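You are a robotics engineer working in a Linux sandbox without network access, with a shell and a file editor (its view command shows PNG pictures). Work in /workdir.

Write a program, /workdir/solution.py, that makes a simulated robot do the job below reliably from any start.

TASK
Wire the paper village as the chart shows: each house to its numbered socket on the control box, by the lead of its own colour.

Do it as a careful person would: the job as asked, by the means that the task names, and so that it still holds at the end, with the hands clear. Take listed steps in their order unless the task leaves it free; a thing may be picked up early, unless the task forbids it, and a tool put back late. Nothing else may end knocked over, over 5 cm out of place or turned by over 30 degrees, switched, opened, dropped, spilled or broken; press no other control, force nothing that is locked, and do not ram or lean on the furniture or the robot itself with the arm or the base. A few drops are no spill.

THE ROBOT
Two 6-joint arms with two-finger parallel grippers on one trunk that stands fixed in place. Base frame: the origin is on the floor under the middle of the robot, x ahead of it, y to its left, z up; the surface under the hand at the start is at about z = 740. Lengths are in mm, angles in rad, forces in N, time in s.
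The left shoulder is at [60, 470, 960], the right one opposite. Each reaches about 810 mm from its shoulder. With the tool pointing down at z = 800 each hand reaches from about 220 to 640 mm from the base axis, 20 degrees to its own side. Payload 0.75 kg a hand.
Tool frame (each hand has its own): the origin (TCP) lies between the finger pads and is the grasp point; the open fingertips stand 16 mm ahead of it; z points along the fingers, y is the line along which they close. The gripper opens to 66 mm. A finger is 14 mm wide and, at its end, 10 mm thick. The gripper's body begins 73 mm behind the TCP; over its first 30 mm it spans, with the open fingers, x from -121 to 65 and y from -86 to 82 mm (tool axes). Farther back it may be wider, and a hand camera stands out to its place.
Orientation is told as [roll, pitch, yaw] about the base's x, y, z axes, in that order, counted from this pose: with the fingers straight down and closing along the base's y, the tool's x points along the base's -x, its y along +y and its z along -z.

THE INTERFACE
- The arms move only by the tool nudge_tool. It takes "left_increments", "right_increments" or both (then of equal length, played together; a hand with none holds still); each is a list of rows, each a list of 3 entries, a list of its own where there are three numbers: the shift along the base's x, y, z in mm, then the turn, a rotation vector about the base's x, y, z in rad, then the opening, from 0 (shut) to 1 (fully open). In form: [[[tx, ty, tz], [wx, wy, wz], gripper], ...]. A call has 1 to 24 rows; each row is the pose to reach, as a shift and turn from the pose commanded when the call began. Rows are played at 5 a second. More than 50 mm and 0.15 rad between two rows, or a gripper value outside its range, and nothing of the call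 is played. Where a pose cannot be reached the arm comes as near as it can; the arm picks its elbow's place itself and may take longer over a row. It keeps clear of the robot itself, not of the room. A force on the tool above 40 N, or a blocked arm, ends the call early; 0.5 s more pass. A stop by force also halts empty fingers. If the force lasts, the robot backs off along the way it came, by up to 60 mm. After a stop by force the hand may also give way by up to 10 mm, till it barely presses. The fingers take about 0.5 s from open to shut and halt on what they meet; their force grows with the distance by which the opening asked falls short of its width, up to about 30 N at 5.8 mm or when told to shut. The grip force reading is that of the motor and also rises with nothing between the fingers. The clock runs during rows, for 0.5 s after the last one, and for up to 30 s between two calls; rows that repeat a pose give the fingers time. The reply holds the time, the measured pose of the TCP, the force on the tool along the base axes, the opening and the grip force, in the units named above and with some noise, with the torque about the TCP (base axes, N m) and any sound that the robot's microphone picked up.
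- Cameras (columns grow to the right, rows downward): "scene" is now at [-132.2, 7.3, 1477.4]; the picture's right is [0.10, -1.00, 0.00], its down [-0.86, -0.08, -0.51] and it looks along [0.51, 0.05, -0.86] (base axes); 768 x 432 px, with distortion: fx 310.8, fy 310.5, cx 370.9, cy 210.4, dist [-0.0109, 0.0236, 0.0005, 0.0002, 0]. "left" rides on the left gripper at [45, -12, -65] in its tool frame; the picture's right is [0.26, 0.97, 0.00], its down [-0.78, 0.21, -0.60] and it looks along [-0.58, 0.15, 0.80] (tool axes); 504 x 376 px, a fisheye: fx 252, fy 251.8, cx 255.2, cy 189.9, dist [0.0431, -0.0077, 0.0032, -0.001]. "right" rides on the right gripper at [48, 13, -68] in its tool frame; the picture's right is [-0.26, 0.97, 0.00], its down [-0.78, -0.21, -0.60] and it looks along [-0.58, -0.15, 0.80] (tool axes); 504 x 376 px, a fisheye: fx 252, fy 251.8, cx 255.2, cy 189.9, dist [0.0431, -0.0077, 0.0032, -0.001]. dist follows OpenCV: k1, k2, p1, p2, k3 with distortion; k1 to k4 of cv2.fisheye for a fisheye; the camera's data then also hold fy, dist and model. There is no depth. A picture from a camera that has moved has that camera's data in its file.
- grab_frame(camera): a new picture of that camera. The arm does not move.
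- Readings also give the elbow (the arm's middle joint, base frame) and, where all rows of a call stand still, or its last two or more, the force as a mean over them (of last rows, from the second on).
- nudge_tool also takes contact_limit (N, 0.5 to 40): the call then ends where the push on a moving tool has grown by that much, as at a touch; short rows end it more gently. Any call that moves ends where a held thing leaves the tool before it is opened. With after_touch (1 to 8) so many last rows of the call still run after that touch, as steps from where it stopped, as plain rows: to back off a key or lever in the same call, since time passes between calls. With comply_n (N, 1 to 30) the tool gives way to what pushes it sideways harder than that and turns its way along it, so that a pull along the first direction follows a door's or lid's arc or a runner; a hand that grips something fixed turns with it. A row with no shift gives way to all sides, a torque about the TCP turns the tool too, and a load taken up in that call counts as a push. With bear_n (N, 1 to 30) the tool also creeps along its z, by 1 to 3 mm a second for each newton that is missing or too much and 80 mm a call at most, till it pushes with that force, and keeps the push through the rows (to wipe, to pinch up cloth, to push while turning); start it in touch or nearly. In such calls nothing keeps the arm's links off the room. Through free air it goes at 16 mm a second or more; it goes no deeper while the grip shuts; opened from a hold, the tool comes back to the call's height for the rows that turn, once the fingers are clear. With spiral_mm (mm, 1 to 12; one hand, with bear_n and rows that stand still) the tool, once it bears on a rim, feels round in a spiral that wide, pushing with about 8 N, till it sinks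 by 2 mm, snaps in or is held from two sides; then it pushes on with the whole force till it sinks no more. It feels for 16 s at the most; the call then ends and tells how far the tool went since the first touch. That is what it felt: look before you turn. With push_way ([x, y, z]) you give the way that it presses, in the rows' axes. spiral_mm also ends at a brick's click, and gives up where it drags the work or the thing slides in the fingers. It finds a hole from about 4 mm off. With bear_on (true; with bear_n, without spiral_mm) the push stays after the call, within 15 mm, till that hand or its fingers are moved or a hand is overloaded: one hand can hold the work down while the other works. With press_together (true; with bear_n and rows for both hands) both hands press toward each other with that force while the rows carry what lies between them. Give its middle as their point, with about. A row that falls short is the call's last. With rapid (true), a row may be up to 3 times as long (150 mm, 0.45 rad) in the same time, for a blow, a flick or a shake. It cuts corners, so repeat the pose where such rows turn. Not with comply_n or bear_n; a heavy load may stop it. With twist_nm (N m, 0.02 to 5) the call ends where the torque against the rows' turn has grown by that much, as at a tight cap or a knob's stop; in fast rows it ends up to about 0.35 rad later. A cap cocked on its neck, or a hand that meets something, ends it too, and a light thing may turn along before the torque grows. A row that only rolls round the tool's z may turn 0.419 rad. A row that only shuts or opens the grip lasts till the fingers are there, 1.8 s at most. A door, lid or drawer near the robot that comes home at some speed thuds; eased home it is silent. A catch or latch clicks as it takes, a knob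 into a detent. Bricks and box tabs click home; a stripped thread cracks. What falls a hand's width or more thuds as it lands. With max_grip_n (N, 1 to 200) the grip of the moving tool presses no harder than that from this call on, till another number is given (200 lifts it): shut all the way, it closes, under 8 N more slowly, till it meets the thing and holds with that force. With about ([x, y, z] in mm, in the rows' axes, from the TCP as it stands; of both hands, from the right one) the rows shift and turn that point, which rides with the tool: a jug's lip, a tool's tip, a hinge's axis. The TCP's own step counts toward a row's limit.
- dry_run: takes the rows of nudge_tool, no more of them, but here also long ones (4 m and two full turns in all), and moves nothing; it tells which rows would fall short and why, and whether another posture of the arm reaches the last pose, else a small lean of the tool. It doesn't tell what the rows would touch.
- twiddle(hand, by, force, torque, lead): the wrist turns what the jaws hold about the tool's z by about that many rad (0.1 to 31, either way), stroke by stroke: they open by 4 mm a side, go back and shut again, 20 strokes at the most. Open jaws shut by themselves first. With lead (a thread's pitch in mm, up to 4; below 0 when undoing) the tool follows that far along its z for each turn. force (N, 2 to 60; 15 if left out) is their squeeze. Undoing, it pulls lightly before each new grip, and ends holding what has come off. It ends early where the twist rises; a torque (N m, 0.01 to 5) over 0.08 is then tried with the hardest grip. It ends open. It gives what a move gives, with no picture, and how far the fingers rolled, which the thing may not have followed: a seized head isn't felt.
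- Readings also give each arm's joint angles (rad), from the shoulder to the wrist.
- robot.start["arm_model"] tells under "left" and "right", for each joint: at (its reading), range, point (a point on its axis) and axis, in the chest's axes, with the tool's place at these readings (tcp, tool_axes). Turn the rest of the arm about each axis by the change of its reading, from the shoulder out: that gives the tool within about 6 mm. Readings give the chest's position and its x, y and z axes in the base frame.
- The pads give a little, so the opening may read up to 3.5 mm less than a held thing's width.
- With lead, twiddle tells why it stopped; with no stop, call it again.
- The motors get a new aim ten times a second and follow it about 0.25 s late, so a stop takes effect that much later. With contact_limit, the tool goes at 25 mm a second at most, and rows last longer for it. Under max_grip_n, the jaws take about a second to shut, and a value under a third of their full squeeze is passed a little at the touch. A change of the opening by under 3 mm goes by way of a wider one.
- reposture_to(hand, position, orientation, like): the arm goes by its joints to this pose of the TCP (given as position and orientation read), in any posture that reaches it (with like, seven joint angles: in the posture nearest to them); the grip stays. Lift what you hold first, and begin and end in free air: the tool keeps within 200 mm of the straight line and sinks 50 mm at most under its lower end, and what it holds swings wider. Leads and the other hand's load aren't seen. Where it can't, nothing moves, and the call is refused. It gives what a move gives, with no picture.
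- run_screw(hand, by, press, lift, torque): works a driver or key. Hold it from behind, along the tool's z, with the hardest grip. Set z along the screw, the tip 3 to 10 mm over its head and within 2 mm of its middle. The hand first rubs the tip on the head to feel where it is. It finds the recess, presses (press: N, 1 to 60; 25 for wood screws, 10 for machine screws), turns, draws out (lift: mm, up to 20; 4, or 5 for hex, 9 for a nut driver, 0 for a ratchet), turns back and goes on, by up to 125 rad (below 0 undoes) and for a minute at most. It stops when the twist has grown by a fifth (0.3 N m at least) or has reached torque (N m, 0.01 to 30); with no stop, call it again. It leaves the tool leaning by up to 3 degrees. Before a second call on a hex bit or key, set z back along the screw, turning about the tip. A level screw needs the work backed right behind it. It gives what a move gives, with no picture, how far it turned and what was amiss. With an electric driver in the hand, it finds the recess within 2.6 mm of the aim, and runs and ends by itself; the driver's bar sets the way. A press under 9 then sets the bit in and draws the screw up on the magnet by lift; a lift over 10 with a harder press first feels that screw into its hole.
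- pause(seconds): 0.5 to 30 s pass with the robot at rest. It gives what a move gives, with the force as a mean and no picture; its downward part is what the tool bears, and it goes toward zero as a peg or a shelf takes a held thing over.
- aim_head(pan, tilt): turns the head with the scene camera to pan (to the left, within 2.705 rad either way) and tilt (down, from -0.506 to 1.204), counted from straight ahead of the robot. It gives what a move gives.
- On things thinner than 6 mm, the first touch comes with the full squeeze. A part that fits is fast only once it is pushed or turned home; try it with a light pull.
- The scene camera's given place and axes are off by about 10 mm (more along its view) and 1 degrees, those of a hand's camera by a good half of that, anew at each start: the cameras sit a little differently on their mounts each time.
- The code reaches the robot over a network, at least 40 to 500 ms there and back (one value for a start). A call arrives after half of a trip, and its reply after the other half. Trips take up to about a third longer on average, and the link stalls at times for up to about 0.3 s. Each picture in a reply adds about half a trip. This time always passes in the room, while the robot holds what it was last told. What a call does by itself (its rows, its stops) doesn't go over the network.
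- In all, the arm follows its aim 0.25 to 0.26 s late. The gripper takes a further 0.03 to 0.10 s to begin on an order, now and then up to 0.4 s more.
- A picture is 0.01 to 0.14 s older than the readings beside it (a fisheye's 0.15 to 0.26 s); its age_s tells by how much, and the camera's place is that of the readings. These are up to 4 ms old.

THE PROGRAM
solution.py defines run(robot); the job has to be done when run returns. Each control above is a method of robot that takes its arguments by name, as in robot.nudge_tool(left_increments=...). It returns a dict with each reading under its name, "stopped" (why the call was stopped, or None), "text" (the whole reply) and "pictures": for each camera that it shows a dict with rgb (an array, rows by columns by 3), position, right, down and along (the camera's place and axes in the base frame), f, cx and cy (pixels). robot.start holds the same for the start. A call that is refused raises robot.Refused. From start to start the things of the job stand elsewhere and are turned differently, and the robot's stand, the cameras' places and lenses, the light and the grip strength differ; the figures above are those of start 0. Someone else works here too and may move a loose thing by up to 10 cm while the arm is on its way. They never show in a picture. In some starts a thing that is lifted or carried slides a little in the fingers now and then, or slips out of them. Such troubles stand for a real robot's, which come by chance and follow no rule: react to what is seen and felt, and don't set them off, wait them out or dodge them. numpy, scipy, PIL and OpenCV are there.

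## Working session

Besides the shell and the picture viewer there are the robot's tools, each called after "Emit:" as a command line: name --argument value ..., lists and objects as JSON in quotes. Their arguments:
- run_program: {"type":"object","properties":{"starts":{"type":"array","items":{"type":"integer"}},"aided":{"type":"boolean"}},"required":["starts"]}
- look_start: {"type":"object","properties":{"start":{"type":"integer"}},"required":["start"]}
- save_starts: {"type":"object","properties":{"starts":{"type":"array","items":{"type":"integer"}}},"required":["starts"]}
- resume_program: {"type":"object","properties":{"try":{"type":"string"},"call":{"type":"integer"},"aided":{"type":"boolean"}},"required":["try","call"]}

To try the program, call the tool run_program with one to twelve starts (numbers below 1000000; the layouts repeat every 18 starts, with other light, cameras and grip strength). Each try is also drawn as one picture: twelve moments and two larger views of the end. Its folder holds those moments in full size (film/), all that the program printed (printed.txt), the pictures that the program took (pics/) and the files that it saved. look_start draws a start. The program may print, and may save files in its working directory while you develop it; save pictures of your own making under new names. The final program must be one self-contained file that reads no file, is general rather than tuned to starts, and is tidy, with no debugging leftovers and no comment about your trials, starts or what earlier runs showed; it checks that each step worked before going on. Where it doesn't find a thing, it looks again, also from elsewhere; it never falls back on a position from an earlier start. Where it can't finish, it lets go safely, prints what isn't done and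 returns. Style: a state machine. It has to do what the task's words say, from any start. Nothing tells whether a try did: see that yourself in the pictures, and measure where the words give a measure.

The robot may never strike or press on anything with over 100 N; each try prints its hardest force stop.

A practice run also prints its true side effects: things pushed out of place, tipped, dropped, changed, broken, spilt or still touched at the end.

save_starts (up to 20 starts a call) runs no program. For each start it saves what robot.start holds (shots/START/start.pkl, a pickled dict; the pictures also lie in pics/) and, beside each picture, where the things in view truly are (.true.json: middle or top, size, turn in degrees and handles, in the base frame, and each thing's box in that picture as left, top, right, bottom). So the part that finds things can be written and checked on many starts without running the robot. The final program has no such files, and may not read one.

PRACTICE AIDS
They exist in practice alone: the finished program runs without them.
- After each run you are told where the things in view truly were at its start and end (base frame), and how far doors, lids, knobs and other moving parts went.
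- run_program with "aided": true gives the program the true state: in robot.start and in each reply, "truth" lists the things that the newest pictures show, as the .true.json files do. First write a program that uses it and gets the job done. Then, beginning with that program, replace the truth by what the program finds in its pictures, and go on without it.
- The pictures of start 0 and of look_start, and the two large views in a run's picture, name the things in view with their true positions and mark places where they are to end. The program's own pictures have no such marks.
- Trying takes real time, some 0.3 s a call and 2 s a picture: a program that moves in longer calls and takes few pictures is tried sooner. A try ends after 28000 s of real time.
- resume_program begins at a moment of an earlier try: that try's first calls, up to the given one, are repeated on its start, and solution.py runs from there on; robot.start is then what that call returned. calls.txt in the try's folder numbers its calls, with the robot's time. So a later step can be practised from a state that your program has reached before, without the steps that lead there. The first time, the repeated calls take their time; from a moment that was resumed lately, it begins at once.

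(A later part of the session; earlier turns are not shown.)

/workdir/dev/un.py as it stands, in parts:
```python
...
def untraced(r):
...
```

View /workdir/dev/v/h.png

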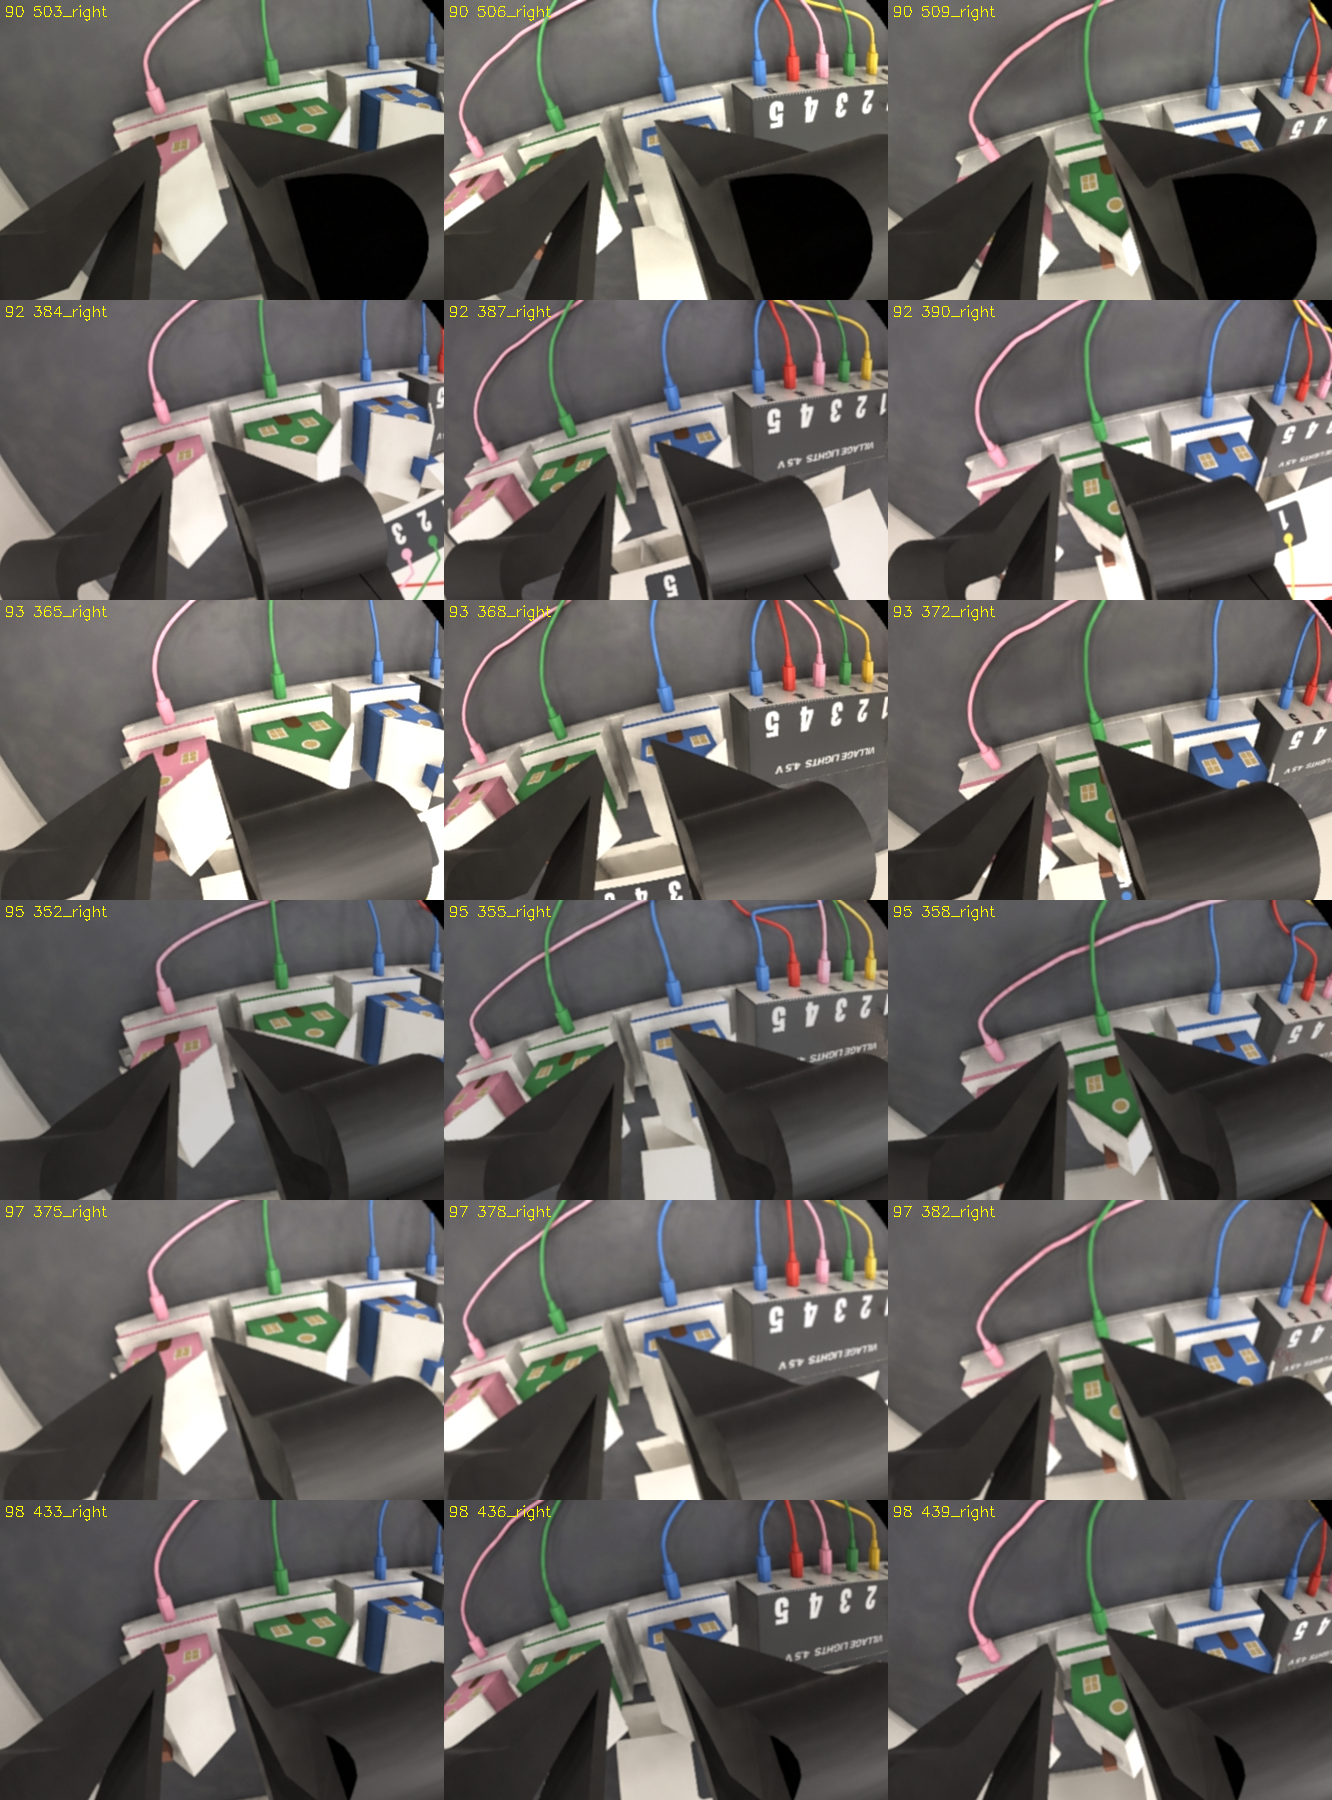

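Emit:
run_program --starts '[102,103,104,105,106,107,108,109,110,111,112,113]'

```text
start 102: the program ran to its end; ended at 2700 s after 1712 calls; force stops 1, the hardest at 40 N; side effects: none; picture: runs/035_start102/film.png
truly, at the start (base frame, mm): green lead middle [228.0, -221.0, 743.0]; green plug middle [224.0, 42.0, 746.0], turned 1.0 degrees; green plug middle [232.0, -484.0, 746.0], turned 1.0 degrees; red lead middle [405.0, -272.0, 743.0]; red plug middle [440.0, -11.0, 747.0], turned -8.0 degrees; red plug middle [366.0, -533.0, 747.0], turned -8.0 degrees; pink lead middle [312.0, -182.0, 743.0]; pink plug middle [330.0, 80.0, 746.0], turned -4.0 degrees; pink plug middle [293.0, -444.0, 746.0], turned -4.0 degrees; yellow lead middle [403.0, -238.0, 743.0]; yellow plug middle [382.0, 11.0, 746.0], turned 2.0 degrees; yellow plug middle [419.0, -484.0, 747.0], turned -20.0 degrees; blue lead middle [391.0, -150.0, 744.0]; blue plug middle [394.0, 111.0, 746.0], turned -5.0 degrees; blue plug middle [381.0, -410.0, 750.0], turned 4.0 degrees
truly, at the end (base frame, mm): green lead middle [199.0, -236.0, 736.0]; green plug middle [318.0, -50.0, 748.0], turned -66.0 degrees; green plug middle [232.0, -474.0, 747.0], turned -163.0 degrees; red lead middle [299.0, -414.0, 746.0]; red plug middle [372.0, -199.0, 747.0], turned -62.0 degrees; pink lead middle [307.0, -143.0, 744.0]; pink plug middle [358.0, 67.0, 747.0], turned -55.0 degrees; pink plug middle [305.0, -391.0, 747.0], turned 156.0 degrees; yellow lead middle [328.0, 1.0, 759.0]; yellow plug middle [458.0, 70.0, 774.0], turned 90.0 degrees; yellow plug middle [458.0, -18.0, 774.0], turned 88.0 degrees; blue lead middle [316.0, -41.0, 748.0]; blue plug middle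 [450.0, 4.0, 747.0], turned 112.0 degrees; blue plug middle [326.0, -229.0, 747.0], turned 10.0 degrees
reen pink - sockets 1 to 5: yellow green pink red blue
red lead: plug not gripped
yellow lead: no plug where it can be picked up
red lead: plug didn't go in
red lead: plug not gripped
red lead: plug not gripped
red lead: cable not gripped
red lead: cable not gripped
hindered: row 1 steps farther than a row can; nothing moved
red lead: cable not gripped
yellow lead: no plug where it can be picked up
hindered: row 1 steps farther than a row can; nothing moved
pink lead: plug not gripped
pink lead: plug not gripped
pink lead: cable not gripped
pink lead: cable not gripped
hindered: stopped in row 19 (left hand): the arm was blocked (hand on the other arm); the commanded pose is now the measured one
yellow lead: cable not gripped
hindered: row 1 steps farther than a row can; nothing moved
blue lead: plug not gripped
hindered: row 1 steps farther than a row can; nothing moved
blue lead: no plug where it can be picked up
blue lead: cable not gripped
hindered: stopped in row 1 (right hand): the force on the tool passed its limit at 40 N (the readings are from after the stop); the commanded pose is now the measured one
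blue lead: cable not gripped
blue lead: cable not gripped
blue lead: cable not gripped
blue lead: cable not gripped
hindered: row 1 steps farther than a row can; nothing moved
blue lead: plug not gripped
blue lead: plug not gripped
blue lead: cable not gripped
blue lead: plug not gripped
blue lead: plug not gripped
hindered: row 1 steps farther than a row can; nothing moved
hindered: row 1 steps farther than a row can; nothing moved
hindered: row 1 steps farther than a row can; nothing moved
blue lead: cable not gripped
hindered: row 1 steps farther than a row can; nothing moved
blue lead: cable not gripped
blue lead: plug not gripped
blue lead: plug not gripped
blue lead: cable not gripped
red lead: no plug where it can be picked up
pink lead: cable not gripped
hindered: row 1 steps farther than a row can; nothing moved
green lead: plug didn't go in
green lead: plug not gripped
green lead: plug not gripped
green lead: cable not gripped
not done: the red lead isn't plugged into its house
not done: the green lead isn't plugged into socket 2
not done: the pink lead isn't plugged into socket 3
not done: the red lead isn't plugged into socket 4
not done: the blue lead isn't plugged into socket 5
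not done: the blue lead isn't plugged into its house
not done: the green lead isn't plugged into its house
not done: the pink lead isn't plugged into its house

start 103: the program ran to its end; ended at 608 s after 341 calls; force stops 0; side effects: none; picture: runs/035_start103/film.png
truly, at the start (base frame, mm): green lead middle [283.0, 64.0, 743.0]; green plug middle [320.0, 323.0, 746.0], turned -8.0 degrees; green plug middle [246.0, -196.0, 747.0], turned -7.0 degrees; red lead middle [259.0, -117.0, 743.0]; red plug middle [274.0, 144.0, 746.0], turned -3.0 degrees; red plug middle [251.0, -378.0, 746.0], turned -1.0 degrees; pink lead middle [289.0, -57.0, 743.0]; pink plug middle [318.0, 204.0, 746.0], turned -6.0 degrees; pink plug middle [262.0, -319.0, 746.0], turned -6.0 degrees; yellow lead middle [374.0, -125.0, 743.0]; yellow plug middle [359.0, 137.0, 746.0], turned 3.0 degrees; yellow plug middle [389.0, -388.0, 746.0], turned 3.0 degrees; blue lead middle [426.0, -95.0, 743.0]; blue plug middle [420.0, 168.0, 746.0], turned 1.0 degrees; blue plug middle [431.0, -357.0, 746.0], turned 1.0 degrees; wiring chart middle [742.0, -151.0, 903.0], turned -101.0 degrees
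truly, at the end (base frame, mm): green lead middle [343.0, -101.0, 754.0]; green plug middle [458.0, 46.0, 774.0], turned -90.0 degrees; green plug middle [457.0, -260.0, 775.0], turned 80.0 degrees; red lead middle [342.0, 121.0, 758.0]; red plug middle [458.0, 280.0, 774.0], turned -91.0 degrees; red plug middle [458.0, -26.0, 774.0], turned -92.0 degrees; pink lead middle [365.0, -176.0, 757.0]; pink plug middle [458.0, 10.0, 774.0], turned -90.0 degrees; pink plug middle [458.0, -370.0, 774.0], turned 91.0 degrees; yellow lead middle [360.0, 56.0, 754.0]; yellow plug middle [458.0, 170.0, 774.0], turned 91.0 degrees; yellow plug middle [457.0, 81.0, 774.0], turned 94.0 degrees; blue lead middle [350.0, -42.0, 754.0]; blue plug middle [457.0, -61.0, 774.0], turned -93.0 degrees; blue plug middle [458.0, -150.0, 774.0], turned 89.0 degrees; wiring chart middle [742.0, -151.0, 903.0], turned -101.0 degrees
houses: red yellow blue green pink - sockets 1 to 5: yellow green pink red blue
green lead: plug not gripped
green lead: plug not gripped
done: every house is wired to its socket

start 104: the program ran to its end; ended at 871 s after 403 calls; force stops 0; side effects: none; picture: runs/035_start104/film.png
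truly, at the start (base frame, mm): green lead middle [245.0, 5.0, 743.0]; green plug middle [262.0, 267.0, 746.0], turned -4.0 degrees; green plug middle [227.0, -257.0, 746.0], turned -4.0 degrees; red lead middle [301.0, -127.0, 743.0]; red plug middle [277.0, 135.0, 746.0], turned 5.0 degrees; red plug middle [324.0, -389.0, 746.0], turned 5.0 degrees; pink lead middle [375.0, -153.0, 743.0]; pink plug middle [327.0, 103.0, 746.0], turned 22.0 degrees; pink plug middle [382.0, -414.0, 746.0], turned -3.0 degrees; yellow lead middle [428.0, 61.0, 743.0]; yellow plug middle [378.0, 314.0, 746.0], turned 4.0 degrees; yellow plug middle [453.0, -193.0, 746.0], turned -11.0 degrees; blue lead middle [408.0, -59.0, 743.0]; blue plug middle [411.0, 200.0, 746.0], turned 8.0 degrees; blue plug middle [414.0, -320.0, 746.0], turned 3.0 degrees
truly, at the end (base frame, mm): green lead middle [343.0, -98.0, 753.0]; green plug middle [457.0, 47.0, 774.0], turned -94.0 degrees; green plug middle [457.0, -260.0, 773.0], turned 160.0 degrees; red lead middle [346.0, 110.0, 756.0]; red plug middle [458.0, 280.0, 774.0], turned -82.0 degrees; red plug middle [458.0, -26.0, 774.0], turned 90.0 degrees; pink lead middle [363.0, -176.0, 753.0]; pink plug middle [458.0, 10.0, 774.0], turned -86.0 degrees; pink plug middle [458.0, -370.0, 774.0], turned 87.0 degrees; yellow lead middle [325.0, 118.0, 753.0]; yellow plug middle [458.0, 170.0, 774.0], turned -90.0 degrees; yellow plug middle [458.0, 82.0, 774.0], turned 92.0 degrees; blue lead middle [358.0, -89.0, 755.0]; blue plug middle [458.0, -62.0, 774.0], turned -89.0 degrees; blue plug middle [458.0, -150.0, 774.0], turned -90.0 degrees; wiring chart middle [704.0, -179.0, 903.0], turned -84.0 degrees
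houses: red yellow blue green pink - sockets 1 to 5: yellow green pink red blue
yellow lead: no plug where it can be picked up
blue lead: plug lies badly in the fingers
yellow lead: no plug where it can be picked up
push ended early: stopped in row 7 (left hand): the arm was blocked; the commanded pose is now the measured one
done: every house is wired to its socket

start 105: the program ran to its end; ended at 530 s after 285 calls; force stops 0; side effects: none; picture: runs/035_start105/film.png
truly, at the start (base frame, mm): green lead middle [326.0, 12.0, 743.0]; green plug middle [377.0, 266.0, 746.0], turned -8.0 degrees; green plug middle [277.0, -244.0, 746.0], turned -11.0 degrees; red lead middle [311.0, -84.0, 743.0]; red plug middle [327.0, 176.0, 746.0], turned -13.0 degrees; red plug middle [299.0, -344.0, 746.0], turned -7.0 degrees; pink lead middle [377.0, -110.0, 743.0]; pink plug middle [384.0, 152.0, 746.0], turned -1.0 degrees; pink plug middle [369.0, -373.0, 746.0], turned -1.0 degrees; yellow lead middle [414.0, -173.0, 743.0]; yellow plug middle [436.0, 89.0, 746.0], turned -5.0 degrees; yellow plug middle [392.0, -435.0, 746.0], turned -5.0 degrees; blue lead middle [481.0, -26.0, 743.0]; blue plug middle [482.0, 236.0, 746.0], turned 0.0 degrees; blue plug middle [480.0, -289.0, 746.0], turned 0.0 degrees
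truly, at the end (base frame, mm): green lead middle [395.0, -146.0, 755.0]; green plug middle [507.0, -3.0, 774.0], turned -93.0 degrees; green plug middle [508.0, -310.0, 774.0], turned 88.0 degrees; red lead middle [418.0, 31.0, 762.0]; red plug middle [508.0, 230.0, 774.0], turned -90.0 degrees; red plug middle [508.0, -76.0, 774.0], turned 90.0 degrees; pink lead middle [422.0, -215.0, 753.0]; pink plug middle [508.0, -39.0, 774.0], turned -92.0 degrees; pink plug middle [508.0, -420.0, 774.0], turned 92.0 degrees; yellow lead middle [427.0, -8.0, 756.0]; yellow plug middle [508.0, 120.0, 774.0], turned 91.0 degrees; yellow plug middle [507.0, 31.0, 774.0], turned 92.0 degrees; blue lead middle [393.0, -97.0, 756.0]; blue plug middle [507.0, -112.0, 774.0], turned -89.0 degrees; blue plug middle [507.0, -200.0, 774.0], turned -88.0 degrees
houses: red yellow blue green pink - sockets 1 to 5: yellow green pink red blue
done: every house is wired to its socket

start 106: the program ran to its end; ended at 853 s after 460 calls; force stops 0; side effects: none; picture: runs/035_start106/film.png
truly, at the start (base frame, mm): green lead middle [236.0, -100.0, 743.0]; green plug middle [224.0, 162.0, 746.0], turned 3.0 degrees; green plug middle [248.0, -363.0, 746.0], turned 3.0 degrees; red lead middle [398.0, 65.0, 744.0]; red plug middle [344.0, 320.0, 746.0], turned 10.0 degrees; red plug middle [460.0, -188.0, 747.0], turned 5.0 degrees; pink lead middle [392.0, -134.0, 743.0]; pink plug middle [442.0, 114.0, 746.0], turned 2.0 degrees; pink plug middle [362.0, -390.0, 746.0], turned -9.0 degrees; yellow lead middle [354.0, -55.0, 743.0]; yellow plug middle [350.0, 208.0, 747.0], turned 1.0 degrees; yellow plug middle [355.0, -318.0, 746.0], turned -2.0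 degrees; blue lead middle [428.0, -74.0, 743.0]; blue plug middle [406.0, 188.0, 746.0], turned 3.0 degrees; blue plug middle [435.0, -335.0, 746.0], turned 4.0 degrees
truly, at the end (base frame, mm): green lead middle [342.0, -108.0, 754.0]; green plug middle [458.0, 46.0, 774.0], turned -91.0 degrees; green plug middle [458.0, -260.0, 774.0], turned 97.0 degrees; red lead middle [339.0, 126.0, 758.0]; red plug middle [457.0, 280.0, 774.0], turned -90.0 degrees; red plug middle [457.0, -26.0, 775.0], turned -90.0 degrees; pink lead middle [371.0, -172.0, 757.0]; pink plug middle [458.0, 10.0, 774.0], turned -89.0 degrees; pink plug middle [458.0, -370.0, 774.0], turned 90.0 degrees; yellow lead middle [369.0, 49.0, 760.0]; yellow plug middle [458.0, 170.0, 774.0], turned -91.0 degrees; yellow plug middle [457.0, 81.0, 774.0], turned 89.0 degrees; blue lead middle [373.0, -35.0, 760.0]; blue plug middle [457.0, -62.0, 773.0], turned -89.0 degrees; blue plug middle [457.0, -150.0, 775.0], turned -7.0 degrees
houses: red yellow blue green pink - sockets 1 to 5: yellow green pink red blue
red lead: plug didn't go in
push ended early: stopped in row 7 (left hand): the arm was blocked; the commanded pose is now the measured one
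red lead: no plug where it can be picked up
red lead: no plug where it can be picked up
done: every house is wired to its socket

start 107: the program ran to its end; ended at 559 s after 309 calls; force stops 0; side effects: none; picture: runs/035_start107/film.png
truly, at the start (base frame, mm): green lead middle [360.0, -141.0, 743.0]; green plug middle [405.0, 117.0, 746.0], turned -20.0 degrees; green plug middle [345.0, -403.0, 746.0], turned -1.0 degrees; red lead middle [248.0, -27.0, 743.0]; red plug middle [271.0, 235.0, 746.0], turned -5.0 degrees; red plug middle [225.0, -288.0, 746.0], turned -5.0 degrees; pink lead middle [323.0, 63.0, 743.0]; pink plug middle [311.0, 323.0, 747.0], turned 2.0 degrees; pink plug middle [322.0, -196.0, 747.0], turned -12.0 degrees; yellow lead middle [329.0, -14.0, 743.0]; yellow plug middle [357.0, 247.0, 747.0], turned -4.0 degrees; yellow plug middle [311.0, -276.0, 747.0], turned -4.0 degrees; blue lead middle [422.0, 59.0, 743.0]; blue plug middle [415.0, 322.0, 746.0], turned 2.0 degrees; blue plug middle [428.0, -203.0, 746.0], turned 2.0 degrees
truly, at the end (base frame, mm): green lead middle [346.0, -113.0, 751.0]; green plug middle [458.0, 46.0, 774.0], turned -90.0 degrees; green plug middle [458.0, -260.0, 774.0], turned 90.0 degrees; red lead middle [347.0, 108.0, 756.0]; red plug middle [458.0, 280.0, 774.0], turned -90.0 degrees; red plug middle [458.0, -26.0, 775.0], turned 77.0 degrees; pink lead middle [367.0, -167.0, 759.0]; pink plug middle [458.0, 10.0, 774.0], turned -92.0 degrees; yellow lead middle [352.0, 63.0, 759.0]; yellow plug middle [458.0, 170.0, 774.0], turned -90.0 degrees; yellow plug middle [457.0, 81.0, 774.0], turned -82.0 degrees; blue lead middle [344.0, -51.0, 753.0];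 blue plug middle [457.0, -61.0, 774.0], turned -93.0 degrees; blue plug middle [458.0, -150.0, 774.0], turned -89.0 degrees; wiring chart middle [697.0, -121.0, 903.0], turned -91.0 degrees
houses: red yellow blue green pink - sockets 1 to 5: yellow green pink red blue
done: every house is wired to its socket

start 108: the program ran to its end; ended at 640 s after 305 calls; force stops 0; side effects: none; picture: runs/035_start108/film.png
truly, at the start (base frame, mm): green lead middle [228.0, -10.0, 743.0]; green plug middle [230.0, 253.0, 746.0], turned 0.0 degrees; green plug middle [226.0, -273.0, 746.0], turned 0.0 degrees; red lead middle [382.0, -164.0, 743.0]; red plug middle [422.0, 94.0, 746.0], turned -1.0 degrees; red plug middle [331.0, -421.0, 746.0], turned -11.0 degrees; pink lead middle [370.0, 73.0, 743.0]; pink plug middle [421.0, 330.0, 747.0], turned -9.0 degrees; pink plug middle [316.0, -182.0, 746.0], turned -2.0 degrees; yellow lead middle [323.0, -30.0, 743.0]; yellow plug middle [292.0, 229.0, 746.0], turned 10.0 degrees; yellow plug middle [372.0, -288.0, 746.0], turned 6.0 degrees; blue lead middle [432.0, -84.0, 743.0]; blue plug middle [443.0, 179.0, 746.0], turned -1.0 degrees; blue plug middle [421.0, -346.0, 746.0], turned -2.0 degrees; wiring chart middle [683.0, -10.0, 903.0], turned -91.0 degrees
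truly, at the end (base frame, mm): green lead middle [342.0, -103.0, 754.0]; green plug middle [458.0, 46.0, 774.0], turned -91.0 degrees; green plug middle [458.0, -260.0, 774.0], turned -94.0 degrees; red lead middle [383.0, 78.0, 759.0]; red plug middle [458.0, 280.0, 774.0], turned -90.0 degrees; red plug middle [458.0, -26.0, 774.0], turned 90.0 degrees; pink lead middle [383.0, -154.0, 759.0]; pink plug middle [457.0, 10.0, 774.0], turned -90.0 degrees; pink plug middle [458.0, -370.0, 774.0], turned -92.0 degrees; yellow lead middle [368.0, 50.0, 757.0]; yellow plug middle [458.0, 170.0, 774.0], turned -89.0 degrees; yellow plug middle [457.0, 81.0, 774.0], turned -71.0 degrees; blue lead middle [365.0, -41.0, 753.0]; blue plug middle [457.0, -61.0, 775.0], turned -95.0 degrees; blue plug middle [458.0, -150.0, 774.0], turned 92.0 degrees; wiring chart middle [683.0, -10.0, 903.0], turned -91.0 degrees
houses: red yellow blue green pink - sockets 1 to 5: yellow green pink red blue
done: every house is wired to its socket

start 109: the program ran to its end; ended at 1269 s after 753 calls; force stops 0; side effects: none; picture: runs/035_start109/film.png
truly, at the start (base frame, mm): green lead middle [250.0, 18.0, 743.0]; green plug middle [257.0, 280.0, 746.0], turned -1.0 degrees; green plug middle [244.0, -245.0, 746.0], turned -1.0 degrees; red lead middle [310.0, -199.0, 743.0]; red plug middle [262.0, 57.0, 746.0], turned 23.0 degrees; red plug middle [327.0, -460.0, 747.0], turned 3.0 degrees; pink lead middle [308.0, 7.0, 743.0]; pink plug middle [305.0, 269.0, 747.0], turned 2.0 degrees; pink plug middle [280.0, -252.0, 747.0], turned -21.0 degrees; yellow lead middle [380.0, -169.0, 743.0]; yellow plug middle [352.0, 93.0, 746.0], turned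 6.0 degrees; yellow plug middle [409.0, -430.0, 746.0], turned 6.0 degrees; blue lead middle [432.0, -75.0, 743.0]; blue plug middle [433.0, 188.0, 746.0], turned 0.0 degrees; blue plug middle [430.0, -337.0, 746.0], turned 0.0 degrees
truly, at the end (base frame, mm): green lead middle [343.0, -109.0, 756.0]; green plug middle [458.0, 46.0, 774.0], turned -90.0 degrees; green plug middle [458.0, -260.0, 774.0], turned 86.0 degrees; red lead middle [379.0, 85.0, 753.0]; red plug middle [457.0, 280.0, 774.0], turned 90.0 degrees; red plug middle [458.0, -26.0, 774.0], turned 91.0 degrees; pink lead middle [381.0, -160.0, 757.0]; pink plug middle [458.0, 10.0, 774.0], turned -88.0 degrees; pink plug middle [458.0, -370.0, 774.0], turned 89.0 degrees; yellow lead middle [371.0, 70.0, 765.0]; yellow plug middle [458.0, 170.0, 774.0], turned 90.0 degrees; yellow plug middle [458.0, 82.0, 775.0], turned 88.0 degrees; blue lead middle [366.0, -33.0, 752.0]; blue plug middle [458.0, -62.0, 774.0], turned -91.0 degrees; blue plug middle [458.0, -150.0, 774.0], turned 92.0 degrees
houses: red yellow blue green pink - sockets 1 to 5: yellow green pink red blue
pink lead: plug not gripped
green lead: plug not gripped
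green lead: plug lies badly in the fingers
green lead: plug didn't go in
green lead: no plug where it can be picked up
red lead: plug lies badly in the fingers
red lead: plug lies badly in the fingers
red lead: plug didn't go in
yellow lead: cable not gripped
yellow lead: plug lies badly in the fingers
done: every house is wired to its socket

start 110: the program ran to its end; ended at 543 s after 289 calls; force stops 0; side effects: none; picture: runs/035_start110/film.png
truly, at the start (base frame, mm): green lead middle [242.0, -161.0, 743.0]; green plug middle [247.0, 102.0, 746.0], turned -1.0 degrees; green plug middle [238.0, -424.0, 746.0], turned -1.0 degrees; red lead middle [322.0, -11.0, 743.0]; red plug middle [313.0, 249.0, 746.0], turned 4.0 degrees; red plug middle [348.0, -271.0, 746.0], turned 9.0 degrees; pink lead middle [285.0, -83.0, 743.0]; pink plug middle [307.0, 178.0, 746.0], turned -5.0 degrees; pink plug middle [262.0, -345.0, 746.0], turned -5.0 degrees; yellow lead middle [347.0, -149.0, 743.0]; yellow plug middle [354.0, 112.0, 746.0], turned 5.0 degrees; yellow plug middle [332.0, -411.0, 746.0], turned -2.0 degrees; blue lead middle [408.0, 10.0, 743.0]; blue plug middle [386.0, 272.0, 746.0], turned 5.0 degrees; blue plug middle [430.0, -252.0, 746.0], turned 5.0 degrees
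truly, at the end (base frame, mm): green lead middle [342.0, -156.0, 755.0]; green plug middle [458.0, -4.0, 774.0], turned -92.0 degrees; green plug middle [458.0, -310.0, 774.0], turned -89.0 degrees; red lead middle [352.0, 51.0, 754.0]; red plug middle [458.0, 230.0, 774.0], turned -91.0 degrees; red plug middle [458.0, -76.0, 774.0], turned 85.0 degrees; pink lead middle [364.0, -230.0, 755.0]; pink plug middle [458.0, -40.0, 774.0], turned -92.0 degrees; pink plug middle [458.0, -420.0, 774.0], turned 90.0 degrees; yellow lead middle [355.0, 15.0, 760.0]; yellow plug middle [458.0, 120.0, 774.0], turned -88.0 degrees; yellow plug middle [458.0, 32.0, 774.0], turned 90.0 degrees; blue lead middle [360.0, -86.0, 754.0]; blue plug middle [457.0, -111.0, 774.0], turned -92.0 degrees; blue plug middle [458.0, -200.0, 774.0], turned 91.0 degrees
houses: red yellow blue green pink - sockets 1 to 5: yellow green pink red blue
green lead: plug lies badly in the fingers
done: every house is wired to its socket

start 111: the program ran to its end; ended at 500 s after 267 calls; force stops 0; side effects: none; picture: runs/035_start111/film.png
truly, at the start (base frame, mm): green lead middle [238.0, -16.0, 743.0]; green plug middle [227.0, 247.0, 746.0], turned 3.0 degrees; green plug middle [250.0, -278.0, 746.0], turned 3.0 degrees; red lead middle [354.0, 42.0, 744.0]; red plug middle [396.0, 301.0, 746.0], turned -11.0 degrees; red plug middle [294.0, -211.0, 747.0], turned -13.0 degrees; pink lead middle [293.0, -23.0, 743.0]; pink plug middle [272.0, 239.0, 746.0], turned 5.0 degrees; pink plug middle [317.0, -284.0, 746.0], turned 5.0 degrees; yellow lead middle [348.0, 4.0, 743.0]; yellow plug middle [327.0, 264.0, 746.0], turned 3.0 degrees; yellow plug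 middle [355.0, -255.0, 746.0], turned 0.0 degrees; blue lead middle [433.0, -19.0, 743.0]; blue plug middle [435.0, 243.0, 746.0], turned 0.0 degrees; blue plug middle [431.0, -282.0, 746.0], turned 0.0 degrees
truly, at the end (base frame, mm): green lead middle [342.0, -104.0, 754.0]; green plug middle [457.0, 47.0, 774.0], turned -91.0 degrees; green plug middle [458.0, -260.0, 774.0], turned 116.0 degrees; red lead middle [355.0, 98.0, 753.0]; red plug middle [458.0, 280.0, 774.0], turned -90.0 degrees; red plug middle [458.0, -26.0, 774.0], turned 88.0 degrees; pink lead middle [365.0, -179.0, 754.0]; pink plug middle [458.0, 10.0, 774.0], turned -93.0 degrees; yellow lead middle [344.0, 76.0, 753.0]; yellow plug middle [458.0, 170.0, 773.0], turned -87.0 degrees; yellow plug middle [457.0, 81.0, 774.0], turned -79.0 degrees; blue lead middle [359.0, -35.0, 753.0]; blue plug middle [457.0, -61.0, 774.0], turned -92.0 degrees; blue plug middle [458.0, -150.0, 774.0], turned 90.0 degrees
houses: red yellow blue green pink - sockets 1 to 5: yellow green pink red blue
done: every house is wired to its socket

start 112: the program ran to its end; ended at 539 s after 293 calls; force stops 1, the hardest at 41 N; side effects: none; picture: runs/035_start112/film.png
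truly, at the start (base frame, mm): green lead middle [237.0, 3.0, 743.0]; green plug middle [236.0, 266.0, 746.0], turned 1.0 degrees; green plug middle [239.0, -260.0, 746.0], turned 1.0 degrees; red lead middle [280.0, -10.0, 743.0]; red plug middle [280.0, 253.0, 746.0], turned 0.0 degrees; red plug middle [281.0, -273.0, 746.0], turned 0.0 degrees; pink lead middle [318.0, -95.0, 743.0]; pink plug middle [320.0, 168.0, 746.0], turned 0.0 degrees; pink plug middle [315.0, -358.0, 746.0], turned 0.0 degrees; yellow lead middle [360.0, -55.0, 743.0]; yellow plug middle [354.0, 208.0, 746.0], turned 2.0 degrees; yellow plug middle [367.0, -317.0, 746.0], turned 2.0 degrees; blue lead middle [433.0, -66.0, 743.0]; blue plug middle [429.0, 196.0, 746.0], turned 1.0 degrees; blue plug middle [437.0, -329.0, 746.0], turned 1.0 degrees; wiring chart middle [697.0, -18.0, 903.0], turned -88.0 degrees
truly, at the end (base frame, mm): green lead middle [237.0, 3.0, 743.0]; green plug middle [236.0, 266.0, 746.0], turned 1.0 degrees; green plug middle [239.0, -260.0, 746.0], turned 1.0 degrees; red lead middle [280.0, -10.0, 743.0]; red plug middle [280.0, 253.0, 746.0], turned 0.0 degrees; red plug middle [281.0, -273.0, 746.0], turned 0.0 degrees; pink lead middle [369.0, -35.0, 751.0]; pink plug middle [458.0, 11.0, 774.0], turned -92.0 degrees; pink plug middle [349.0, -210.0, 747.0], turned -47.0 degrees; yellow lead middle [360.0, -55.0, 743.0]; yellow plug middle [354.0, 208.0, 747.0], turned 2.0 degrees; yellow plug middle [367.0, -317.0, 747.0], turned 2.0 degrees; blue lead middle [351.0, -46.0, 746.0]; blue plug middle [313.0, 210.0, 747.0], turned -7.0 degrees; blue plug middle [435.0, -294.0, 747.0], turned 17.0 degrees; wiring chart middle [697.0, -18.0, 903.0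], turned -88.0 degrees
houses: red yellow blue green pink - sockets 1 to 5: yellow green pink red blue
pink lead: plug not gripped
hindered: stopped in row 2 (right hand): the force on the tool passed its limit at 41 N (the readings are from after the stop); the commanded pose is now the measured one
pink lead: no plug where it can be picked up
pink lead: no plug where it can be picked up
pink lead: cable not gripped
pink lead: no plug where it can be picked up
hindered: row 1 steps farther than a row can; nothing moved
hindered: row 1 steps farther than a row can; nothing moved
hindered: row 1 steps farther than a row can; nothing moved
hindered: row 1 steps farther than a row can; nothing moved
hindered: row 1 steps farther than a row can; nothing moved
hindered: row 1 steps farther than a row can; nothing moved
hindered: row 1 steps farther than a row can; nothing moved
hindered: row 1 steps farther than a row can; nothing moved
hindered: row 1 steps farther than a row can; nothing moved
hindered: row 1 steps farther than a row can; nothing moved
hindered: row 1 steps farther than a row can; nothing moved
hindered: row 1 steps farther than a row can; nothing moved
hindered: row 1 steps farther than a row can; nothing moved
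hindered: row 1 steps farther than a row can; nothing moved
hindered: row 1 steps farther than a row can; nothing moved
hindered: row 1 steps farther than a row can; nothing moved
hindered: row 1 steps farther than a row can; nothing moved
hindered: row 1 steps farther than a row can; nothing moved
hindered: row 1 steps farther than a row can; nothing moved
hindered: row 1 steps farther than a row can; nothing moved
hindered: row 1 steps farther than a row can; nothing moved
hindered: row 1 steps farther than a row can; nothing moved
hindered: row 1 steps farther than a row can; nothing moved
hindered: row 1 steps farther than a row can; nothing moved
not done: the red lead isn't plugged into its house
not done: the yellow lead isn't plugged into its house
not done: the yellow lead isn't plugged into socket 1
not done: the green lead isn't plugged into socket 2
not done: the red lead isn't plugged into socket 4
not done: the blue lead isn't plugged into socket 5
not done: the blue lead isn't plugged into its house
not done: the green lead isn't plugged into its house
not done: the pink lead isn't plugged into its house

start 113: the program ran to its end; ended at 734 s after 377 calls; force stops 0; side effects: none; picture: runs/035_start113/film.png
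truly, at the start (base frame, mm): green lead middle [337.0, -179.0, 743.0]; green plug middle [301.0, 82.0, 746.0], turned 8.0 degrees; green plug middle [373.0, -439.0, 746.0], turned 8.0 degrees; red lead middle [404.0, -230.0, 743.0]; red plug middle [345.0, 27.0, 747.0], turned 11.0 degrees; red plug middle [465.0, -486.0, 746.0], turned 13.0 degrees; pink lead middle [397.0, 36.0, 744.0]; pink plug middle [427.0, 296.0, 746.0], turned -6.0 degrees; pink plug middle [369.0, -224.0, 746.0], turned -1.0 degrees; yellow lead middle [399.0, -90.0, 744.0]; yellow plug middle [423.0, 169.0, 747.0], turned -1.0 degrees; yellow plug middle [381.0, -350.0, 747.0], turned -3.0 degrees; blue lead middle [446.0, -76.0, 743.0]; blue plug middle [455.0, 186.0, 746.0], turned -2.0 degrees; blue plug middle [440.0, -339.0, 746.0], turned 1.0 degrees
truly, at the end (base frame, mm): green lead middle [404.0, -143.0, 755.0]; green plug middle [508.0, -4.0, 774.0], turned -91.0 degrees; green plug middle [508.0, -310.0, 774.0], turned 90.0 degrees; red lead middle [424.0, 32.0, 762.0]; red plug middle [508.0, -76.0, 774.0], turned -90.0 degrees; red plug middle [507.0, 229.0, 774.0], turned 93.0 degrees; pink lead middle [425.0, -203.0, 758.0]; pink plug middle [507.0, -41.0, 774.0], turned -87.0 degrees; yellow lead middle [422.0, 4.0, 754.0]; yellow plug middle [508.0, 120.0, 774.0], turned 89.0 degrees; yellow plug middle [508.0, 32.0, 774.0], turned 90.0 degrees; blue lead middle [412.0, -80.0, 755.0]; blue plug middle [508.0, -112.0, 774.0], turned -90.0 degrees; blue plug middle [508.0, -200.0, 774.0], turned 89.0 degrees
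houses: red yellow blue green pink - sockets 1 to 5: yellow green pink red blue
red lead: no plug where it can be picked up
done: every house is wired to its socket
```

```bash
cd /workdir/dev; ls ../runs/035_start112 ../runs/035_start102; cat un.py; cat t40.py; tail -70 ../runs/035_start112/calls.txt | cut -c1-150 | awk 'NR%3==0'; ls ../runs/035_start112/pics | tail -8; cat $(ls ../runs/035_start112/pics/*.json | tail -1)
```

```text
../runs/035_start102:
calls.txt
film
film.png
pics
printed.txt
solution.py

../runs/035_start112:
calls.txt
film
film.png
pics
printed.txt
solution.py
"""views of an untraced run, calibrated anew from its first pictures"""
from ld import *
import json
def untraced(r):
    run='/workdir/runs/'+r
    fs=sorted(glob.glob(run+'/pics/*.png'),key=lambda f:int(f.split('/')[-1].split('_')[0]))
    def pic(f):
        p=json.load(open(f[:-3]+'json')); p['rgb']=cv2.imread(f)[:,:,::-1]; return p
    st=pickle.load(open('/workdir/shots/%s/start.pkl'%r.split('start')[1],'rb'))
    A={s:Arm(s,st) for s in SIDES}
    g=[int(c[0]) for c in (l.split() for l in open(run+'/calls.txt')) if c[3]=='grab_frame']
    F=dict(zip(g,[f for f in fs if '/000_' not in f]))
    def get(i): return View(A[F[i].split('_')[-1][:-4]],pic(F[i]))
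    V=[View(A[s],st['pictures'][s]) for s in SIDES]+[get(i) for i in g[:4]]
    for v in V[2:]: v.holes=match_row_of_holes(v)
    best=max(V,key=lambda v:len(v.holes))
    places=best.on_plane(np.array(list(best.holes.values())),(TABLE_Z+HOLE_Z)*UP,UP)
    vil=calibrate(list(A.values()),V,np.r_[(places-HOLES[list(best.holes)]).mean(0),0.0])
    V+=[get(i) for i in g[4:12]]; vil=calibrate(list(A.values()),V,vil)
    for a in A.values(): a.white=white_of([v for v in V if v.arm is a],vil)
    return A,get,F,vil
import glob,cv2,sys,json,numpy as np
from lib import sheet,label
r=sys.argv[1]
fs=[f for f in sorted(glob.glob('/workdir/runs/%s/pics/*.png'%r),key=lambda f:int(f.split('/')[-1].split('_')[0])) if '/000_' not in f]
calls=[l.split() for l in open('/workdir/runs/%s/calls.txt'%r)]; g=[c for c in calls if c[3]=='grab_frame']
if len(sys.argv)==2:
    for f,c in zip(fs,g):
        p=json.load(open(f[:-3]+'json'))['position']
        if p[2]<930: print(c[0],c[1],f[-6],np.round(p).astype(int),end=' | ')
else:
    ids=sys.argv[2:]; sheet([label(cv2.imread(f)[:,:,::-1],c[0]+' '+c[1]) for f,c in zip(fs,g) if c[0] in ids],3,'v/h.png')
202 420.5 s grab_frame
205 424.7 s nudge_tool
208 432.0 s nudge_tool
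211 439.0 s grab_frame
214 444.5 s nudge_tool
217 448.2 s nudge_tool
220 455.3 s nudge_tool
223 457.4 s grab_frame
226 466.1 s nudge_tool
229 470.7 s nudge_tool
232 473.1 s nudge_tool
235 474.9 s grab_frame
238 480.4 s nudge_tool
241 486.2 s nudge_tool
244 491.9 s nudge_tool
247 497.4 s nudge_tool
250 503.0 s nudge_tool
253 508.6 s nudge_tool
256 514.2 s nudge_tool
259 519.8 s nudge_tool
262 525.4 s nudge_tool
265 530.9 s nudge_tool
268 536.4 s nudge_tool
270_left.json
270_left.png
271_right.json
271_right.png
274_left.json
274_left.png
275_right.json
275_right.png
{"position": [425.5, -522.1, 1028.4], "right": [-0.5489, -0.698, -0.46], "down": [-0.7889, 0.2505, 0.5612], "along": [-0.2765, 0.6709, -0.6881], "f": 252.0, "cx": 255.2, "cy": 189.9, "fy": 251.8, "dist": [0.0431, -0.0077, 0.0032, -0.001], "model": "fisheye", "age_s": 0.215}
```

Emit:
save_starts --starts '[102,112,109]'

```text
shots/102: start.pkl, pics/000_scene.true.json, pics/000_right.true.json, pics/000_left.true.json
shots/112: start.pkl, pics/000_scene.true.json, pics/000_right.true.json, pics/000_left.true.json
shots/109: start.pkl, pics/000_scene.true.json, pics/000_right.true.json, pics/000_left.true.json
```

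View /workdir/runs/035_start112/film.png

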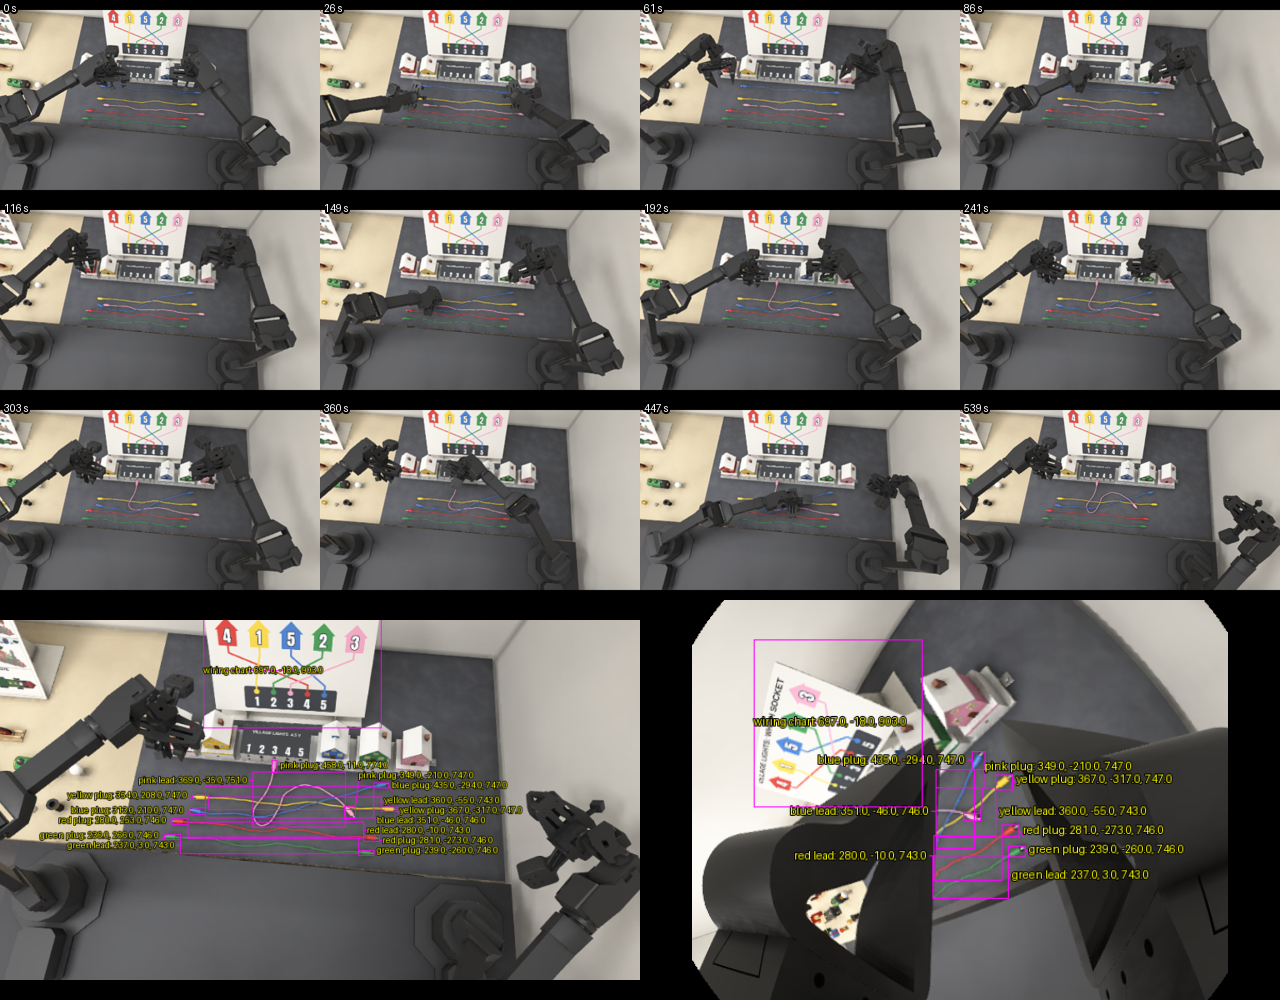

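```bash
cd /workdir/dev; cat > t63.py <<'EOF'
from un import *
import sys
for r in sys.argv[1:]:
    A,get,F,vil=untraced(r)
    print(r,vil*[1,1,1,57.3])
    for a in A.values(): print(' ',a.side,len(a.sightings),np.round(a.errors*np.r_[[57.3]*6,1,1,1,[57.3]*3],1),a.white.round(2),a.mount_place.round(1))
EOF
python t63.py 035_start112 035_start102 035_start109; cat ld.py; cat lib.py | head -30; python t40.py 035_start112 | cut -c1-3000
```

```text
035_start112 [463.6 -10.8 740.   -1.4]
  left 23 [ 1.3  1.6 -2.8  1.9  0.6  1.1  7.  -1.7 -2.4 -0.   0.2  0. ] [1. 1. 1.] [ 49.  -12.3 -66.9]
  right 10 [  7.1   1.5   7.4 -11.9   6.4  20.  -10.5  -6.5  -4.5  -0.3  -0.1  -0.1] [1. 1. 1.] [ 51.5  13.7 -65.2]
035_start102 [465.9 -87.9 740.    0.3]
  left 18 [-0.5 -0.7  0.7  1.8  0.8 -2.4  6.3  0.8 -3.7  0.4  0.4 -0. ] [1.  1.  0.9] [ 47.8 -14.  -66.9]
  right 21 [-0.5 -0.1 -0.   2.2  0.6 -2.4  4.5 -0.3 -5.9  0.1 -0.5 -0.2] [1. 1. 1.] [ 48.   12.2 -68. ]
035_start109 [470.   13.3 740.    0.1]
  left 20 [-2.1 -1.   0.   5.1 -0.8 -1.1  4.8 -0.8  0.3 -0.  -1.8  0.2] [1.  1.  0.9] [ 48.4 -13.  -66.9]
  right 19 [-0.5 -0.   0.1  2.  -0.7 -1.  -7.3 -2.1  8.   0.2 -0.3  0.1] [1.  1.  0.9] [ 47.9  12.4 -67.8]
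import pickle,sys,glob,time
for f in sorted(glob.glob('/workdir/dev/parts/p*.py')): exec(compile(open(f).read(),f,'exec'))
from lib import sheet,label
np.set_printoptions(suppress=True,precision=1,linewidth=200)
def load(run):
    L=pickle.load(open(run+'/log.pkl','rb')); A={s:Arm(s,L[0][2]) for s in SIDES}; V=[]; T={}
    for i,(n,k,o) in enumerate(L):
        if 'left_position' in o:
            for s in SIDES: A[s].read(o)
        for c,p in o.get('pictures',{}).items():
            if c in SIDES: v=View(A[c],p); v.i=i; v.truth=o.get('truth',[]); V.append(v)
    return A,V
RUNS=[f'/workdir/runs/014_start{s}' for s in range(9)]+[f'/workdir/runs/015_start{s}' if s!=15 else '/workdir/runs/013_start15' for s in range(9,18)]
def views(run):
    """arms, views (with .i, placed by the corrections of that time) and snaps of a traced run"""
    run='/workdir/runs/'+run
    L=pickle.load(open(run+'/log.pkl','rb')); S=pickle.load(open(run+'/snaps.pkl','rb')); A={s:Arm(s,L[0][2]) for s in SIDES}
    F=dict(zip([i for i,l in enumerate(L) if l[0]=='grab_frame'],[f for f in sorted(glob.glob(run+'/pics/*.png'),key=lambda f:int(f.split('/')[-1].split('_')[0])) if '/000_' not in f]))
    def get(i,side=None):
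        n,k,o=L[i]; side=side or k['camera']; p=dict(o['pictures'][side]); p['rgb']=cv2.imread(F[i] if i else run+'/pics/000_%s.png'%side)[:,:,::-1]
        sn=[s for s in S if s[0]>=i] or S[-1:]; sn=sn[0]
        for a,e,w in zip(A.values(),sn[3],sn[4]): a.errors,a.white=e,w
        v=View(A[side],p); v.i=i; v.truth=o.get('truth',[]); v.village=sn[2]; v.seated=sn[5]; return v
    return A,get,L,S
import numpy as np, pickle, time, os, sys, cv2
from scipy.spatial.transform import Rotation as Rot
R0=np.diag([-1.,1.,-1.])
def rpy(o): return Rot.from_euler('xyz',o).as_matrix()@R0
def rv(w): return Rot.from_rotvec(w).as_matrix()
def lv(R): return Rot.from_matrix(R).as_rotvec()
class B:
    def __init__(s,robot): s.r=robot; s.last=robot.start; s.log=[('start',{},robot.start)]; s.g={'left':1.,'right':1.}
    def pose(s,h): return np.array(s.last[h+'_position']), rpy(s.last[h+'_orientation'])
    def call(s,name,**k):
        t=time.time(); o=getattr(s.r,name)(**k); 
        if 'left_position' in o: s.last=o
        s.log.append((name,k,o))
        if o.get('stopped'): print(len(s.log)-1,name,'t',o.get('time'),'stop',o.get('stopped'))
        return o
    def pic(s,c): return s.call('grab_frame',camera=c)
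    def move(s,h,p,R,g=None,step=30,quiet=False,**k):
        if g is not None: s.g[h]=g
        p0,Ra=s.pose(h); d=np.array(p)-p0; w=Rot.from_matrix(R@Ra.T).as_rotvec()
        n=int(min(24,max(1,np.ceil(np.linalg.norm(d)/step),np.ceil(np.linalg.norm(w)/0.12))))
        rows=[[list(d*(i+1)/n),list(w*(i+1)/n),s.g[h]] for i in range(n)]
        o=s.call('nudge_tool',**{h+'_increments':rows},**k)
        p1,R1=s.pose(h)
        if not quiet: print(len(s.log)-1,h,np.round(p1,1),'err',np.round(p1-p,1),np.round(np.degrees(Rot.from_matrix(R1@R.T).as_rotvec()),1),'F',o[h+'_wrist_force'],'q',o[h+'_joint angles'])
        return o
    def save(s): pickle.dump(s.log,open('log.pkl','wb'))
class Cam:
    def __init__(s,p):
        s.p=np.array(p['position'],float); s.R=np.array([p['right'],p['down'],p['along']],float).T
        u,_,v=np.linalg.svd(s.R); s.R=u@v
5 5.9 f [270  90 929] | 6 6.4 h [ 270 -148  925] | 8 15.4 f [278 230 905] | 9 15.8 h [ 314 -315  930] | 11 21.0 f [298  95 879] | 12 21.4 h [ 323 -174  909] | 14 25.5 f [322 150 881] | 15 25.9 h [ 354 -229  913] | 33 85.7 f [443  44 849] | 56 145.8 f [327  94 846] | 61 153.8 f [330  90 843] | 64 161.2 f [354  -2 822] | 71 173.5 f [368  -1 853] | 86 199.6 h [345 -86 894] | 88 202.8 h [360 -22 900] | 111 245.6 h [ 399 -384  896] | 141 297.2 h [ 400 -328  864] | 156 325.6 h [ 347 -104  891] | 172 360.2 h [492 -31 916] | 191 407.6 h [ 493 -491  898] | 211 439.0 f [314 -40 843] | 222 456.6 f [332  80 913] | 
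```

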